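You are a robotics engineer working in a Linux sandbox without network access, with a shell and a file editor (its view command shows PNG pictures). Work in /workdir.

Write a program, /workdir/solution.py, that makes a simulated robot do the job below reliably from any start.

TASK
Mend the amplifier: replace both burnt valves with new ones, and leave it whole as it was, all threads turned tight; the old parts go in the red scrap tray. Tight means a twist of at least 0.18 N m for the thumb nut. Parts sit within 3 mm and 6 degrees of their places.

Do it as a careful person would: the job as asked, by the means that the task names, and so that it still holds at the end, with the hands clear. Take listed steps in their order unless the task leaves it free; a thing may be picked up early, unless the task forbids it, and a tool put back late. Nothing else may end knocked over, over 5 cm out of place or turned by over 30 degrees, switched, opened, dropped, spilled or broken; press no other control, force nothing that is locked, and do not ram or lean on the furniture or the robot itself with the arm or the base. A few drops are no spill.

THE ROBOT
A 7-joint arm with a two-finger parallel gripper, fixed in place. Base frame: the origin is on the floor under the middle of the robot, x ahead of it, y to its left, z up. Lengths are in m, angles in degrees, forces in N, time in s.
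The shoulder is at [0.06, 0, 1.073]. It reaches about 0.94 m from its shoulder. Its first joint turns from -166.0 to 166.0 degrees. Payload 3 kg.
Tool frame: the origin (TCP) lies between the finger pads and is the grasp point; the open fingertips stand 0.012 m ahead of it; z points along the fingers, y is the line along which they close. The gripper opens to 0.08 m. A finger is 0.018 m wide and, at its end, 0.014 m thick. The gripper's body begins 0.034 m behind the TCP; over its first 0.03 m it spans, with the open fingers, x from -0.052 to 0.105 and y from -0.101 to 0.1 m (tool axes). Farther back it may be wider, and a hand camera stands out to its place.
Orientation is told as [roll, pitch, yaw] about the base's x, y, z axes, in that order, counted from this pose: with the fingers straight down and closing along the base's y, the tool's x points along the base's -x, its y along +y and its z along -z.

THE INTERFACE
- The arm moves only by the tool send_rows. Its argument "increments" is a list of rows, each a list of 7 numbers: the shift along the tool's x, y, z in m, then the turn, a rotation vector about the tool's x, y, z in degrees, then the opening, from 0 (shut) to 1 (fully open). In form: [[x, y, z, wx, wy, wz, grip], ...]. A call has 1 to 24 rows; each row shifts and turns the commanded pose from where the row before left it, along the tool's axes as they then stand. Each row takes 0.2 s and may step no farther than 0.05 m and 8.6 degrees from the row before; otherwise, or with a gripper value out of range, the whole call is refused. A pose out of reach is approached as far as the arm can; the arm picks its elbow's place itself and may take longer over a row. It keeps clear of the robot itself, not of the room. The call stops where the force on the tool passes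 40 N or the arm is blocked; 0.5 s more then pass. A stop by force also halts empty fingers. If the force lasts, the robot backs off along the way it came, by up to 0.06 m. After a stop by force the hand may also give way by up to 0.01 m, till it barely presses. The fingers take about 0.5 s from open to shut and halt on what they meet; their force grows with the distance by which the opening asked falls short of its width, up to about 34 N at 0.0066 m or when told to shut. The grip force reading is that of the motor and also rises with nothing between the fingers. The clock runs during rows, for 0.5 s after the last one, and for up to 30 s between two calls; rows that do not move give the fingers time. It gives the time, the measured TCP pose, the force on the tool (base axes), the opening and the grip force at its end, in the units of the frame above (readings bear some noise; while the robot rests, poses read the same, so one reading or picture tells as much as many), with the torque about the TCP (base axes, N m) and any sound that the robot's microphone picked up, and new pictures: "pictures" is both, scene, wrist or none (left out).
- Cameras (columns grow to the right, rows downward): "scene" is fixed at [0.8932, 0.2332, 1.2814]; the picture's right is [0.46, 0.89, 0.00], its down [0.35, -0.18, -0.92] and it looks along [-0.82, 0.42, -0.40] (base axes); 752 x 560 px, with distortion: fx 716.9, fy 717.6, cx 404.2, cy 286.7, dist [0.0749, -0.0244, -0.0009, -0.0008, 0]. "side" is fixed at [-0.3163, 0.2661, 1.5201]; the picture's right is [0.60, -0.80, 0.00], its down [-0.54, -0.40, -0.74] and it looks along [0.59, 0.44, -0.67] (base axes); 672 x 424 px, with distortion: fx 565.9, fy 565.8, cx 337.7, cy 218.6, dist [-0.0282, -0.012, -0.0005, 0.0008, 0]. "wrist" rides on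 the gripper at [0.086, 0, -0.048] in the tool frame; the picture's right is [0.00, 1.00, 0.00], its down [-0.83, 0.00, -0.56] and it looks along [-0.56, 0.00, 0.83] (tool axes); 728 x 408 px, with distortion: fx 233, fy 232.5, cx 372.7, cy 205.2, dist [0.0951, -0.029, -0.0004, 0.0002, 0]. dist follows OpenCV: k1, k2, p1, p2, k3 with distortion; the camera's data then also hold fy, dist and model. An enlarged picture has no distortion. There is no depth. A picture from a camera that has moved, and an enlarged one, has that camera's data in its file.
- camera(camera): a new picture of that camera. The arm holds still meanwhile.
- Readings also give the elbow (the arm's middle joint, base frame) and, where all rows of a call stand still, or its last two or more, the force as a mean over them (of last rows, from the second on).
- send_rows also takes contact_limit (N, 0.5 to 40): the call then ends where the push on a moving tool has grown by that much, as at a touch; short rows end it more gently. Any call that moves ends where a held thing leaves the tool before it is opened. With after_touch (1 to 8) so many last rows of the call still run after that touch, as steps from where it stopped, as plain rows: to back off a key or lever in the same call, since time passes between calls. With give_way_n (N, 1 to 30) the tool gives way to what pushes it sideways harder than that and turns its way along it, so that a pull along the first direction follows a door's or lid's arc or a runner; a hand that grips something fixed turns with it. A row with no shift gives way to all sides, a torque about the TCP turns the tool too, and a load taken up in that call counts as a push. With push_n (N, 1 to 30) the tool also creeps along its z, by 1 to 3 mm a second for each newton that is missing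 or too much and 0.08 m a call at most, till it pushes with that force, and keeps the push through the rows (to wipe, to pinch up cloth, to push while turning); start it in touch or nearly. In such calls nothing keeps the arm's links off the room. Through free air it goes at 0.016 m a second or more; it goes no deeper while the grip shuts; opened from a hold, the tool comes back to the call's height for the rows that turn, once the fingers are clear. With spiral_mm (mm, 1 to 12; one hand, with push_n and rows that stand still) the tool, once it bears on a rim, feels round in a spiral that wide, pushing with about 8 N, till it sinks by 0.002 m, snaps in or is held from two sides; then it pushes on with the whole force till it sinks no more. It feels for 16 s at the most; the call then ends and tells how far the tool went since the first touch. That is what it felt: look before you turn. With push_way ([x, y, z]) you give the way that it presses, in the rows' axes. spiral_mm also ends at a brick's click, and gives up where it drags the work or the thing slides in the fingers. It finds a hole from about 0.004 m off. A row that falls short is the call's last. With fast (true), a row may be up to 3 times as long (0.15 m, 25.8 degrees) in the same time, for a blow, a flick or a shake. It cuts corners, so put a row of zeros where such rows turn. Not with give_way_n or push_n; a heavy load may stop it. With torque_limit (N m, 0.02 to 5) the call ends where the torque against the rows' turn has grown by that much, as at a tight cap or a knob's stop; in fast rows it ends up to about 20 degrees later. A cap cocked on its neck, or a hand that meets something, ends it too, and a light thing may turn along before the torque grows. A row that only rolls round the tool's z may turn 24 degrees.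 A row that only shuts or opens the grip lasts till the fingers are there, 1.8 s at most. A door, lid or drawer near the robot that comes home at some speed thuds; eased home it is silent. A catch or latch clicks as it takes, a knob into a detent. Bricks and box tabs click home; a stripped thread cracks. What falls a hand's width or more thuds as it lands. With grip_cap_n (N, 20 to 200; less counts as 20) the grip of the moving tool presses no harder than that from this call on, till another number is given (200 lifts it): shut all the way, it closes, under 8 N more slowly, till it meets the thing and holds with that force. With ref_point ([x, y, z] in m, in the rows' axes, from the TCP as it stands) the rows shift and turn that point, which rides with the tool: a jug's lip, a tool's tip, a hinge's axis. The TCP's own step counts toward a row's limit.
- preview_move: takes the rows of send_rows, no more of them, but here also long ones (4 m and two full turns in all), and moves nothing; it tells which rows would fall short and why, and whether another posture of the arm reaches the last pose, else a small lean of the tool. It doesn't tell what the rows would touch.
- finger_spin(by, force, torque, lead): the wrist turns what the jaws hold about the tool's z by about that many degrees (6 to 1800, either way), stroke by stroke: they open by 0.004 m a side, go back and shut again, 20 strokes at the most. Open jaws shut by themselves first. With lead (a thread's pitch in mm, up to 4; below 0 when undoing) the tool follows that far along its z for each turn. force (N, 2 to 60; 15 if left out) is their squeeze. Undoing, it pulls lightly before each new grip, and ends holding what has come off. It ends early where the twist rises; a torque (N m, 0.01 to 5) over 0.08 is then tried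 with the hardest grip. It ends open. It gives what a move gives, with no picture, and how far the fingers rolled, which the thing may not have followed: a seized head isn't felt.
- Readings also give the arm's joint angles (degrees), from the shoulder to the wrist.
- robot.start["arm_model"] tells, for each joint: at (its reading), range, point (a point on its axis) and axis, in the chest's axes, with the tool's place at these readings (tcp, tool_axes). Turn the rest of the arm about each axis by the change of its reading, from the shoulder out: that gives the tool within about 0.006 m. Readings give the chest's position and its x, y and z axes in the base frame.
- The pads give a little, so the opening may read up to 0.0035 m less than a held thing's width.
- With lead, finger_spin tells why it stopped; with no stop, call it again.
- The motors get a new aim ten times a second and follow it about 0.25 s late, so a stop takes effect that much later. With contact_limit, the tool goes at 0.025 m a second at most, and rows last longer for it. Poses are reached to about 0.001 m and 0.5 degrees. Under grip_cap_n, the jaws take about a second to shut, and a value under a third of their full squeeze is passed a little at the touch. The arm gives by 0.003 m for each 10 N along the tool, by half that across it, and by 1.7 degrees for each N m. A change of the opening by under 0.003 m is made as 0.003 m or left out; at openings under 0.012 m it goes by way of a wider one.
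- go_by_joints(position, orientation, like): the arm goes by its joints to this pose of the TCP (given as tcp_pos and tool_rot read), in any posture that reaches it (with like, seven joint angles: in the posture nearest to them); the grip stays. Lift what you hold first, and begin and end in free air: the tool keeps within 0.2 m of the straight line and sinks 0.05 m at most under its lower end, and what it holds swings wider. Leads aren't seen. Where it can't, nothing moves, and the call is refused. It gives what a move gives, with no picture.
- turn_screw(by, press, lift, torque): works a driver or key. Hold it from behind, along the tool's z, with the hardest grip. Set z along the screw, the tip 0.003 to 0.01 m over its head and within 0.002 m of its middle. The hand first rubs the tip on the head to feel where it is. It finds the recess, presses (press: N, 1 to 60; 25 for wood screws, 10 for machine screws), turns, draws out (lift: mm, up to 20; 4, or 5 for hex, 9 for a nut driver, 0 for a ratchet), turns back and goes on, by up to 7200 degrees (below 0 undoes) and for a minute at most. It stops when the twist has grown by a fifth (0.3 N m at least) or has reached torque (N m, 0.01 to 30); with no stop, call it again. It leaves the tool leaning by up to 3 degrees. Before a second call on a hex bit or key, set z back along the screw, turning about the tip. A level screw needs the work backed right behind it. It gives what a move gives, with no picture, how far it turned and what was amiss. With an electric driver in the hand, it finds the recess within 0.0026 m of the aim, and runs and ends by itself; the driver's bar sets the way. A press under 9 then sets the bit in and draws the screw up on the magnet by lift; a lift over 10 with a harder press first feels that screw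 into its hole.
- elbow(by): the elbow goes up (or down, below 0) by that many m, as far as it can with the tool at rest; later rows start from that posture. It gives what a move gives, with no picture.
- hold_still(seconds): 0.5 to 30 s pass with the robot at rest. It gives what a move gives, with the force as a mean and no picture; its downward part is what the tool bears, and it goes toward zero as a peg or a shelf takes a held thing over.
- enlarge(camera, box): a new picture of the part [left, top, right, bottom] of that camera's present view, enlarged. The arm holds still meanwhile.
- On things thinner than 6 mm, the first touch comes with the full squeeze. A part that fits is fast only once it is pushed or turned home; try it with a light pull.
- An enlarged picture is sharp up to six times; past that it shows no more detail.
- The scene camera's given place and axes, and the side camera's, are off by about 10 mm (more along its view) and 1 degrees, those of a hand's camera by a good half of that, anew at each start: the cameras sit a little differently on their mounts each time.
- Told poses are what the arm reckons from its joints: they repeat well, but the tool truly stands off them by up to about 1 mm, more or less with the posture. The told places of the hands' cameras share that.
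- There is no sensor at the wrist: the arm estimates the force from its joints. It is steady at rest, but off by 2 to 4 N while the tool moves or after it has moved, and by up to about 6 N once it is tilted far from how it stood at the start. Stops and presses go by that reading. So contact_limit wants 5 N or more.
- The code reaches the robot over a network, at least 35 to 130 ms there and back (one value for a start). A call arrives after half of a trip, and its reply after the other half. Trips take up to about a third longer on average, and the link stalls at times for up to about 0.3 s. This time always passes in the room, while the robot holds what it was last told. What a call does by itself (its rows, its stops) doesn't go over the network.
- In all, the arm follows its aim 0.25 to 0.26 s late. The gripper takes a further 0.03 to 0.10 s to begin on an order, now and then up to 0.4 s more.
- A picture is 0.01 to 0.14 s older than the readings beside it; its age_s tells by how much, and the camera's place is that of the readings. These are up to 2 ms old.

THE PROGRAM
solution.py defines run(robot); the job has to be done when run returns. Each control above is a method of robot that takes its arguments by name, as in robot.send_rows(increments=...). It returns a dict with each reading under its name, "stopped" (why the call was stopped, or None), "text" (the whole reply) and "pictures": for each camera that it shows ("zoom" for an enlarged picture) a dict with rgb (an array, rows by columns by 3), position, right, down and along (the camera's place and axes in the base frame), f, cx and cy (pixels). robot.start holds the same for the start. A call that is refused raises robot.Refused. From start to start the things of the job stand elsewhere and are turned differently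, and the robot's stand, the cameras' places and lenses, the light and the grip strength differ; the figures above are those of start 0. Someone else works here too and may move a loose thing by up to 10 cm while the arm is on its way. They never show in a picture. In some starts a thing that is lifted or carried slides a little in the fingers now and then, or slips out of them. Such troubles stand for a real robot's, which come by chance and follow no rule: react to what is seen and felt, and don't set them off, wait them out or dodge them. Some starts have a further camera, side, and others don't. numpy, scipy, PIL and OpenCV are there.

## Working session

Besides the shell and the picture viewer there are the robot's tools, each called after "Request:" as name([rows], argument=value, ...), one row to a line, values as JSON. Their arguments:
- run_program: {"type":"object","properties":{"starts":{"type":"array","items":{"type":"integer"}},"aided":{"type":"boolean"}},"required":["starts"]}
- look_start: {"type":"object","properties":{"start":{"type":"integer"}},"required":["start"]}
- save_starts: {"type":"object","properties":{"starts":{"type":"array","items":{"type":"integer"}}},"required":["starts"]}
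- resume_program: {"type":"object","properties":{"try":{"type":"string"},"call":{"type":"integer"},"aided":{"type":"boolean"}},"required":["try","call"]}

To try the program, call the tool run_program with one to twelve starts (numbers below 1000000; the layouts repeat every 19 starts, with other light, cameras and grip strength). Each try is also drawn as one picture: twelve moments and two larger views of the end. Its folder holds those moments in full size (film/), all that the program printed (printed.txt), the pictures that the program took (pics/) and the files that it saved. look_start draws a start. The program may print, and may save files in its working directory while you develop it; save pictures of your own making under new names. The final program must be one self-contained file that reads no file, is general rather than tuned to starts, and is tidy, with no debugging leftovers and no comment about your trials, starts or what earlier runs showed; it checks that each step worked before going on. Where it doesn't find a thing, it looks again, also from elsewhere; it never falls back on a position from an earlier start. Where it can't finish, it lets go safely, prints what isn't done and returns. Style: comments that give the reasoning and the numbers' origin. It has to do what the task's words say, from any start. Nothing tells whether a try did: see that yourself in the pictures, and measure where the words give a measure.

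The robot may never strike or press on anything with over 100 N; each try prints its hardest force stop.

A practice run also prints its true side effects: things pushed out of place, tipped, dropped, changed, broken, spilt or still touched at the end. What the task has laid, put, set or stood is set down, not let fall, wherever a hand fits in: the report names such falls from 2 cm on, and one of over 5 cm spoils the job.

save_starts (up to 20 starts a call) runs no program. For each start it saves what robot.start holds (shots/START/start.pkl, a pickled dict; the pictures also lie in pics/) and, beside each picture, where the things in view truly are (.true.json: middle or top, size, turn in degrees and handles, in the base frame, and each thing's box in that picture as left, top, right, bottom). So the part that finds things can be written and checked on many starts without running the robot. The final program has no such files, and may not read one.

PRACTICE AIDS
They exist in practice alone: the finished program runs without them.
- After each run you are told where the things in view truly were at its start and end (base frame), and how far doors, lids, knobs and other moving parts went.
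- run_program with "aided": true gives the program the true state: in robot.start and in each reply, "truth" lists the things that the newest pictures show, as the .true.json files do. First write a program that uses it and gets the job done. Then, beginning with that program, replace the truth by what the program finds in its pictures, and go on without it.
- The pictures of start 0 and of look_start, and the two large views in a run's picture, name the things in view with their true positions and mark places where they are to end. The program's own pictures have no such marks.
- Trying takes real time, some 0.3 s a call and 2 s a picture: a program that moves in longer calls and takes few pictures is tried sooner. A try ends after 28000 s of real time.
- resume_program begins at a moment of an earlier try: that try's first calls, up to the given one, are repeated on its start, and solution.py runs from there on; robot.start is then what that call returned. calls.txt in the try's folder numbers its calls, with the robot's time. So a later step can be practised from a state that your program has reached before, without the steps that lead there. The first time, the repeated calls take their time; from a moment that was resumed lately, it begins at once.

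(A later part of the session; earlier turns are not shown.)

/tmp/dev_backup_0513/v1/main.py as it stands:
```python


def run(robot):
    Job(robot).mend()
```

```bash
cd /workdir/dev; ls; wc -l p*.py; cat build.sh; cat drop.py; cat main.py
```

```text
base0.py
build.sh
dbg.py
drop.py
e1.py
e10.py
e2.py
e3.py
e4.py
e5.py
e6.py
e7.py
e8.py
e9.py
ed.py
layouts.pkl
lg
lib.py
logpics.py
main.py
mis
mk
mk19.py
mock.py
moved.py
offline.py
p10_geom.py
p15_shapes.py
p20_arm.py
p25_hand.py
p30_vision.py
p40_things.py
p50_motion.py
p60_plan.py
p70_find.py
p80_handle.py
p85_job.py
pv
slips.py
t1.py
t10.py
t11.py
t12.py
t13.py
t14.py
t15.py
t16.py
t17.py
t18.py
t19.py
t2.py
t20.py
t21.py
t22.py
t23.py
t24.py
t25.py
t26.py
t27.py
t3.py
t30.py
t31.py
t32.py
t33.py
t4.py
t40.py
t41.py
t42.py
t43.py
t44.py
t5.py
t6.py
t7.py
t8.py
t9.py
tape.py
tq.py
util.py
v1
v2
    95 p10_geom.py
    76 p15_shapes.py
   130 p20_arm.py
    42 p25_hand.py
   259 p30_vision.py
   340 p40_things.py
   265 p50_motion.py
   164 p60_plan.py
   336 p70_find.py
   142 p80_handle.py
   442 p85_job.py
  2291 total
#!/bin/bash
# build.sh MAIN [run call]: development build
cd /workdir/dev
cat p[0-8][0-9]_*.py $1 tape.py > ../solution.py
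if [ -n "$2" ]; then echo "RESUME=('$(basename $(ls -d ../runs/$2*))',$3)" >> ../solution.py; fi
python3 -m py_compile ../solution.py && wc -l ../solution.py
# ---- practice only: lets held things fall, to exercise the recovery ----
DROP=dict(nut=0.45,bar=0.45,old=0.25,new=0.2,holder=0.0); DROPMAX=4
_hold=Job.hold; _send=Job.send
def _h(self,name):
    _hold(self,name)
    if not hasattr(self,'_rng'):
        self._rng=np.random.default_rng(int(abs(self.robot.start['pictures']['wrist']['cx'])*1000)); self._drops=0; self._last=None
    self._left=self._rng.integers(2,24) if self._drops<DROPMAX and self._rng.random()<DROP[kind(name)] and self._last!=name else None
    self._last=None
def _s(self,steps,**o):
    if self.held and getattr(self,'_left',None) is not None and not o and len(steps) and np.abs(steps).max()>0:
        if self._left<len(steps):
            k=self._left; self._left=None; self._drops+=1; self._last=self.held
            g=min(1,(self.grasp.width+0.006)/0.08)
            rows=[[*map(float,s),0.0] for s in steps[:k]][-22:]+[[*map(float,s),g] for s in (list(steps[k:k+2])+[np.zeros(6)])[:2]]
            r=self.robot.send_rows(increments=rows); r=self.robot.send_rows(increments=[[0]*7])
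            say('DROPPED',self.held,1000*local(self.scene.frame,r['tcp_pos']))
            self.note({**r,'stopped':'left the tool'})
        self._left-=len(steps)
    return _send(self,steps,**o)
Job.hold=_h; Job.send=_s
```

```bash
cd /workdir/dev; cat p70_find.py
```

```text
# ---------------------------------------------------------------------------------------------
# Finding the things on the bench, and finding them again.
# ---------------------------------------------------------------------------------------------

NEW, OLD = ("new 0", "new 1"), ("old 0", "old 1")
# The least pattern score and outline share that are taken for the thing itself.
CONVINCING = dict(amp=(0.3, 0.45), bar=(0.4, 0.45), nut=(0.3, 0.45), tray=(0.45, 0.5), holder=(0.8, 0.45),
                  card=(0.5, 0.6), new=(0.4, 0.45), old=(0.3, 0.4))
RADIUS = dict(amp=0.13, tray=0.125, holder=0.085, bar=0.07, nut=0.03, new=0.06, old=0.06)   # that a picture needs
NUT_SEAT = POST_TOP + BAR_THICKNESS
THREAD = 0.006          # the nut rests on the thread's start this much above its seat


def is_valve(name):
    return kind(name) in ("new", "old")


def standing(pose):
    return pose[1][2, 2] > 0.7


def middle(name, pose):
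    return place(pose, [0, 0, 0.029 if is_valve(name) else DECK if name == "amp" else 0.008])


def same_seat(a, b):
    """Whether two upright poses are on one pin or in one hole."""
    return standing(a) and np.linalg.norm((a[0] - b[0])[:2]) < 0.006 and abs(a[0][2] - b[0][2]) < 0.012


class Finder(Planner):
    def amp(self, x=0.0, y=0.0, z=0.0):
        return place(self.scene.poses["amp"], [x, y, z])

    def front(self):
        """The azimuth that the amplifier's front panel faces."""
        return heading(-self.scene.poses["amp"][1][:, 1])

    def on_bench(self, x, y):
        return place(self.scene.frame, [x, y, 0.0])

    def on_deck(self, point):
        x, y, z = local(self.scene.poses["amp"], point)
        return abs(x) < DECK_HALF and DECK_FRONT < y < DECK_BACK and z > DECK - 0.005

    def in_tray(self, point):
        return "tray" in self.scene.poses and np.all(np.abs(local(self.scene.poses["tray"], point)[:2]) < TRAY_HALF)

    def sockets(self):
        """A valve's poses in the sockets: its mark faces the red arrow in front."""
        return [(self.amp(x, 0, SOCKET_TOP), rot_z(self.front())) for x in SOCKET_X]

    def holes(self):
        return [lifted(self.scene.poses["holder"], HOLDER_HEIGHT, x) for x in HOLE_X]

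    def vacant(self, seats, but=None):
        valves = [pose for name, pose in self.scene.poses.items() if is_valve(name) and name != but]
        return [seat for seat in seats if all(np.linalg.norm(pose[0] - seat[0]) > 0.015 for pose in valves)]

    def seats(self, name):
        """The places on the amplifier that hold a part."""
        if is_valve(name):
            return self.sockets()
        return [lifted(self.scene.poses["amp"], z) for part, z in (("bar", POST_TOP), ("nut", NUT_SEAT)) if part == name]

    def mounted(self, name):
        return name in self.scene.poses and any(same_seat(self.scene.poses[name], seat) for seat in self.seats(name))

    # The amplifier

    def find_amp(self):
        """Look down on the benches, first where the fixed cameras show the red tray."""
        pictures = self.robot.start["pictures"]
        trays = [spot_tray(View(pictures[camera])) for camera in pictures if camera != "wrist"]
        azimuths = [self.kin.azimuth(tray) + 15 for tray in trays if tray is not None]
        here = self.kin.azimuth(self.p)
        azimuths += sorted(range(-140, 141, 40), key=lambda azimuth: abs(azimuth - here))
        for azimuth in azimuths:
            # From 0.4 m over the bench, the wide hand camera takes in all of it.
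            self.travel(self.kin.shoulder * [1, 1, 0] + 0.45 * direction(azimuth) + (BENCH_GUESS + 0.41) * UP, down(azimuth))
            view = self.picture()
            tray = spot_tray(view)
            amp = None if tray is None else spot_amp(view, tray, self.kin.shoulder)
            if amp is not None and self.calibrate(amp):
                return view, tray
        raise GiveUp("the amplifier was not found")

    def set_amp(self, amp):
        amp = amp[0], rot_z(heading(amp[1][:, 0]))
        self.scene.bench, self.scene.frame = amp[0][2], amp
        self.scene.poses.update(amp=amp, bar=lifted(amp, POST_TOP), nut=lifted(amp, NUT_SEAT))
        self.scene.poses.update(zip(OLD, self.sockets()))
        self.scene.poses["card"] = self.amp(0.42, 0.14), amp[1]         # till it is measured: a wide one

    def calibrate(self, rough):
        """Measure the amplifier from six sides, which also tells how the hand camera sits on its mount."""
        self.set_amp(rough)
        views = []
        for side, elevation, distance, lean in ((0, 75, 0.36, -20), (0, 85, 0.2, 0), (-80, 60, 0.2, 0),
                                                (0, 45, 0.18, 25), (80, 60, 0.2, 0), (170, 80, 0.22, 0)):
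            yaw = self.front() + 180 + side
            views.append(self.look(self.amp(0, -0.005, 0.10), 0.075, distance, yaw + 180, elevation,
                                   yaw=yaw, lean=lean * np.cross(-UP, direction(yaw))))

        def adjust(amp, z_doubt):
            """The best of two fits, one that looks for the edges up to 14 mm away and one up to 6."""
            fits = []
            for first in ([0.014, 0.01], []):
                self.mount[:] = 0
                pose, share = fit(views, whole_amp_outlines, amp, [0.02, 0.02, z_doubt, 0.03, 0.03, 5],
                                  first + [0.006, 0.003, 0.002, 0.0015, 0.001], assembled_solids(amp), calibrate=True)
                say('calibrate', pose[0], heading(pose[1][:, 0]), share, self.mount)
                fits.append((share, pose, self.mount.copy()))
            share, pose, self.mount[:] = max(fits, key=lambda entry: entry[0])
            self.set_amp(pose)
            return share

        if adjust(rough, 0.005) > 0.3:
            # The pictures hardly tell the amplifier's height from the camera's; a touch on the nut does.
            top = self.feel_top(self.amp(z=NUT_SEAT + NUT_HEIGHT), 0.018)
            if top is not None and adjust(lifted(self.scene.frame, top - self.amp(z=NUT_SEAT + NUT_HEIGHT)[2]), 0.0001) > 0.6:
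                return True
        self.mount[:], self.scene = 0, Scene()
        return False

    def move_amp(self, pose):
        """Take a new pose for the amplifier, and for all that rides on it."""
        change = chain((np.append(pose[0][:2], self.scene.bench), rot_z(heading(pose[1][:, 0]))), inverse(self.scene.poses["amp"]))
        for name in [name for name, old in self.scene.poses.items() if name == "amp" or self.on_deck(old[0])]:
            self.scene.poses[name] = chain(change, self.scene.poses[name])

    def find_amp_again(self):
        for side in (None, 0, 60, -60):
            if side is not None:
                score, pose = spot("amp", self.wide_view(self.amp(), side), self.ground(self.amp()), 0.12)[0]
                if score < CONVINCING["amp"][0]:
                    continue
                self.move_amp(pose)
            pose = self.scene.poses["amp"]
            pose, share = self.measure("amp", self.close_views("amp", pose), pose)
            say('amp again', share, 1000 * (pose[0] - self.amp()), rotvec(pose[1] @ self.scene.poses["amp"][1].T))
            if share > CONVINCING["amp"][1]:
                # A smaller change is within this measurement's error; the first one was finer.
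                moved = np.linalg.norm(place(pose, [0.05, 0, 0]) - self.amp(0.05)) > 0.0015
                return self.move_amp(pose) if moved else None
        raise GiveUp("the amplifier was not found again")

    # Loose things

    def measure(self, name, views, pose, rough=True):
        """A resting thing's pose and the share of its outlines that the views confirm.

        A rough pose may be 15 mm and 20 degrees off, any other 3 mm and 3 degrees.
        """
        outlines, solids = LOOKS[kind(name)][4], self.scene.solids(name, "bench", "clutter")
        if self.held:
            solids += SOLIDS[kind(self.held)](self.held_pose())
        if not is_valve(name):
            reaches = [0.008, 0.005, 0.003, 0.0015, 0.001] if rough else [0.003, 0.0015, 0.001]
            return fit(views, outlines, pose, [0.01, 0.01, 0.0004, 0.05, 0.05, 0.01 if name == "nut" else 5], reaches, solids)
        if standing(pose):
            pose = hunt(views, upright_outlines, pose, [0.003, 0.003, 0, 0, 0, 0], solids) if rough else pose
            return fit(views, upright_outlines, pose, [0.002, 0.002, 0.0003, 0.1, 0.1, 0.01], [0.0015, 0.001], solids)
        if "holder" in self.scene.poses:        # its shaded side and its holes would pass for the black base
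            views = [view.without([place(self.scene.poses["holder"], SKINS["holder"])], 0.0005) for view in views]
        if not rough:
            return fit(views, outlines, pose, [0.001, 0.001, 0.0002, 0.1, 0.1, 1], [0.002, 0.0015, 0.001], solids)
        level, found = np.append(middle(name, pose)[:2], place(pose, VALVE_SKIN)[:, 2].min()), []
        # On its base and its thinner glass a valve dips by 2 degrees; with its pins on the holder, by 11.
        for dip, doubt in ((2, 0.0), (11, 0.08)):
            pose = resting("new", level, rot_z(heading(pose[1][:, 2])) @ rot_y(90 + dip))
            pose = hunt(views, outlines, pose, [0.006, 0.006, 0, 0, 0, 10], solids)
            pose, share = fit(views, outlines, pose, [0.002, 0.002, 0.0004, 0.3, 0.3, 3], [0.002, 0.0015, 0.001], solids)
            found.append((pose, share - doubt))
        return max(found, key=lambda pair: pair[1])

    def close_views(self, name, pose):
        if is_valve(name) and not standing(pose):
            pins = heading(-pose[1][:, 2])
            sides = [(pins, 88), (pins - 50, 60), (pins + 50, 60)]
        else:
            sides = [(self.front(), 55 if is_valve(name) else 80), (self.front() + 45, 55)]
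        radius = RADIUS[kind(name)]
        return [self.look(middle(name, pose), radius, 0.12 + radius, *side) for side in sides]

    def examine(self, name, pose, views=None):
        """Look closely at a place. If the thing is there, the scene takes its measured pose."""
        self.scene.poses[name] = pose
        pose, share = self.measure(name, views or self.close_views(name, pose), pose)
        del self.scene.poses[name]
        say('examine', name, share, 1000 * local(self.scene.frame, middle(name, pose)), wrap(heading(pose[1][:, 2 if is_valve(name) and not standing(pose) else 0]) - self.front() - 90))
        if share > CONVINCING[kind(name)][1] and not self.sunk(name, pose):
            self.scene.poses[name] = pose
        return name in self.scene.poses

    def sunk(self, name, pose):
        """Whether a loose thing would be inside the amplifier there; its black parts can pass for a valve."""
        if kind(name) not in SKINS or any(same_seat(pose, seat) for seat in self.seats(name)):
            return False
        return nearest(amp_solids(self.scene.poses["amp"])[2:], place(pose, SKINS[kind(name)])).min() < -0.005

    def confirm(self, name):
        """One picture from where the hand is: is the thing still in its place? A loose one's is trimmed."""
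        pose = self.scene.poses[name]
        now, share = self.measure(name, [self.picture(middle(name, pose), RADIUS[kind(name)])], pose, rough=False)
        say('confirm', name, share, 1000 * (middle(name, now) - middle(name, pose)), rotvec(now[1] @ pose[1].T)[2])
        if name == "amp" or self.mounted(name):
            return share > 0.25 and np.linalg.norm(now[0] - pose[0]) < 0.0025
        if share > 0.3:
            self.scene.poses[name] = now
        return share > 0.3

    def ground(self, point, height=0.0):
        return np.append(point[:2], self.scene.bench + height), self.scene.frame[1]

    def wide_view(self, centre, side=0.0):
        return self.look(self.ground(centre)[0], 0.19, 0.33, self.front() + side, 80)

    def pick_out(self, name, view, centre, half, heights=(0.0,)):
        """Find a thing in a wide view: the likeliest places are looked at closely till one is it."""
        self.scene.poses.pop(name, None)
        solids = self.scene.solids("bench", "clutter")
        spots = [(score, pose) for height in heights
                 for score, pose in spot(kind(name), view, self.ground(centre, height), half, solids, count=3)
                 if height != DECK or self.on_deck(middle(name, pose))]
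        for score, pose in sorted(spots, key=lambda pair: -pair[0])[:3]:
            pose = pose[0] + TRAY_FLOOR * UP * self.in_tray(middle(name, pose)), pose[1]
            say('spot', name, score, 1000 * local(self.scene.frame, middle(name, pose)))
            if score > CONVINCING[kind(name)][0] and self.examine(name, pose, [view] if name in ("tray", "card") else None):
                return True
        return False

    def find(self, name, near):
        """Search the seats and the bench round a place, then all over, then once more from another side."""
        self.scene.poses.pop(name, None)
        seats = self.vacant(self.sockets() + self.holes()) if is_valve(name) else self.seats(name)
        for p, R in seats:
            if np.linalg.norm((p - near)[:2]) < 0.03 and self.examine(name, (p + THREAD * UP * (name == "nut"), R)):
                return
        heights = [0.0] if name in ("tray", "holder") else [0.0, DECK]
        for side in (0, 120):
            for centre in (near, self.on_bench(0.29, -0.01), self.on_bench(0.0, -0.12), self.on_bench(0.0, 0.08)):
                if self.pick_out(name, self.wide_view(centre, side), centre, 0.15, heights):
                    return
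            if kind(name) == "new" and self.find_standing([name]):
                return
        raise GiveUp(f"{name} was not found")

    def find_again(self, name, last):
        """Look for a thing where it was last, and if it isn't there, round about."""
        if name == "tray" or kind(name) == "old" and self.in_tray(middle(name, last)):
            return self.check_tray([old for old in OLD if old == name or self.scrapped(old)])
        if name == "amp" or self.mounted(name):
            self.find_amp_again()
        if name not in ("amp", "card") and not (name in self.scene.poses and self.examine(name, self.scene.poses[name])):
            self.find(name, middle(name, last))

    def scrapped(self, name):
        return name in self.scene.poses and self.in_tray(middle(name, self.scene.poses[name]))

    def check_tray(self, names):
        """These old valves should lie in the tray; any that it lacks is searched for."""
        count, poses = self.count_scrap()
        tray = self.scene.poses["tray"]
        poses += [resting("old", place(tray, [0, 0, TRAY_FLOOR]), tray[1] @ LYING)] * 2     # if they lie askew
        for k, name in enumerate(names):
            self.scene.poses[name] = poses[k]
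            if count < k + 0.55:
                self.find(name, tray[0])

    def count_scrap(self):
        """Look into the tray. Returns how many valves' worth of its red is covered, and their poses."""
        for _ in range(3):
            last = self.scene.poses["tray"]
            view = self.look(last[0], RADIUS["tray"], 0.24, self.front(), 88)
            if self.examine("tray", last, [view]):
                floor = lifted(self.scene.poses["tray"], TRAY_FLOOR)
                x, y = np.subtract(TRAY_HALF, TRAY_WALL + 0.002)
                colours = Colours(*view.read_plane(plane(floor, (-x, x), (-y, y), BASE_RADIUS, 0.001)))
                count = np.sum(colours.seen & (colours.red < 0.5)) / 2100       # mm2 of a lying valve
                spots = spot("old", view, floor, TRAY_HALF, count=2)
                say('scrap', count, [round(float(score), 2) for score, _ in spots])
                return count, [pose for score, pose in spots if score > CONVINCING["old"][0] and self.in_tray(pose[0])]
            self.find("tray", last[0])
        raise GiveUp("the tray does not stay in its place")

    def find_standing(self, names):
        """See whether new valves that are not yet found stand in the holder."""
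        views = self.close_views("holder", self.scene.poses["holder"])
        for hole in self.vacant(self.holes()):
            missing = [name for name in names if name not in self.scene.poses]
            if missing:
                self.examine(missing[0], hole, views)
        return all(name in self.scene.poses for name in names)

    def survey(self):
        overview, tray = self.find_amp()
        wide_card, corner = self.scene.poses["card"], self.amp(0.29, 0.16)
        if not self.pick_out("card", self.wide_view(corner), corner, (0.2, 0.05)):
            self.scene.poses["card"] = wide_card
        right = self.wide_view(self.amp(0.29, -0.01))
        for name, centre, half in (("tray", tray, 0.06), ("holder", self.amp(0.29, 0.03), 0.12)):
            if not self.pick_out(name, right, centre, half):
                self.find(name, centre)
        self.find_standing(NEW)
        front = self.wide_view(self.amp(0.0, -0.12))
        for name in NEW:
            if not (name in self.scene.poses or self.pick_out(name, right, self.amp(0.29, 0.03), 0.13)
                    or self.pick_out(name, front, self.amp(0, -0.12), (0.2, 0.08))):
                self.find(name, self.amp(0.36, 0.08))
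        self.scene.edge, clutter = map_bench([overview, right, front], self.scene.frame, self.scene.solids("bench"))
        self.scene.clutter = [clutter]

    def locate_mark(self, name):
        """Go round a standing valve till its mark shows; its pose is then turned to face that way."""
        pose = self.scene.poses[name]
        unseen, tried = np.ones(360, bool), []
        for _ in range(5):
            # Next comes the side with the most that is still unseen, and that was not tried yet.
            gain = ndimage.uniform_filter1d(unseen.astype(float), 110, mode="wrap")
            azimuths = np.arange(360) + heading(pose[1][:, 0])
            gain -= 0.001 * np.abs(wrap(azimuths - self.front())) + sum(np.abs(wrap(azimuths - a)) < 25 for a in tried)
            tried.append(azimuths[np.argmax(gain)])
            view = self.look(place(pose, [0, 0, 0.014]), 0.035, 0.15, tried[-1], 48)
            now, share = self.measure(name, [view], pose)
            clear = find_mark(view, now, self.scene.solids(name, "bench", "clutter"))
            say('mark', share, np.nanmax(np.append(clear, -9)), np.argmax(np.nan_to_num(clear)), int(np.isfinite(clear).sum()), 1000 * local(self.scene.frame, now[0]))
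            if share < 0.35:
                raise Mishap(name, "it does not stand where it did")
            unseen &= np.isnan(clear)
            if np.any(clear > 0.2):
                self.scene.poses[name] = now[0], now[1] @ rot_z(np.nanargmax(clear))
                return True
        return False
```

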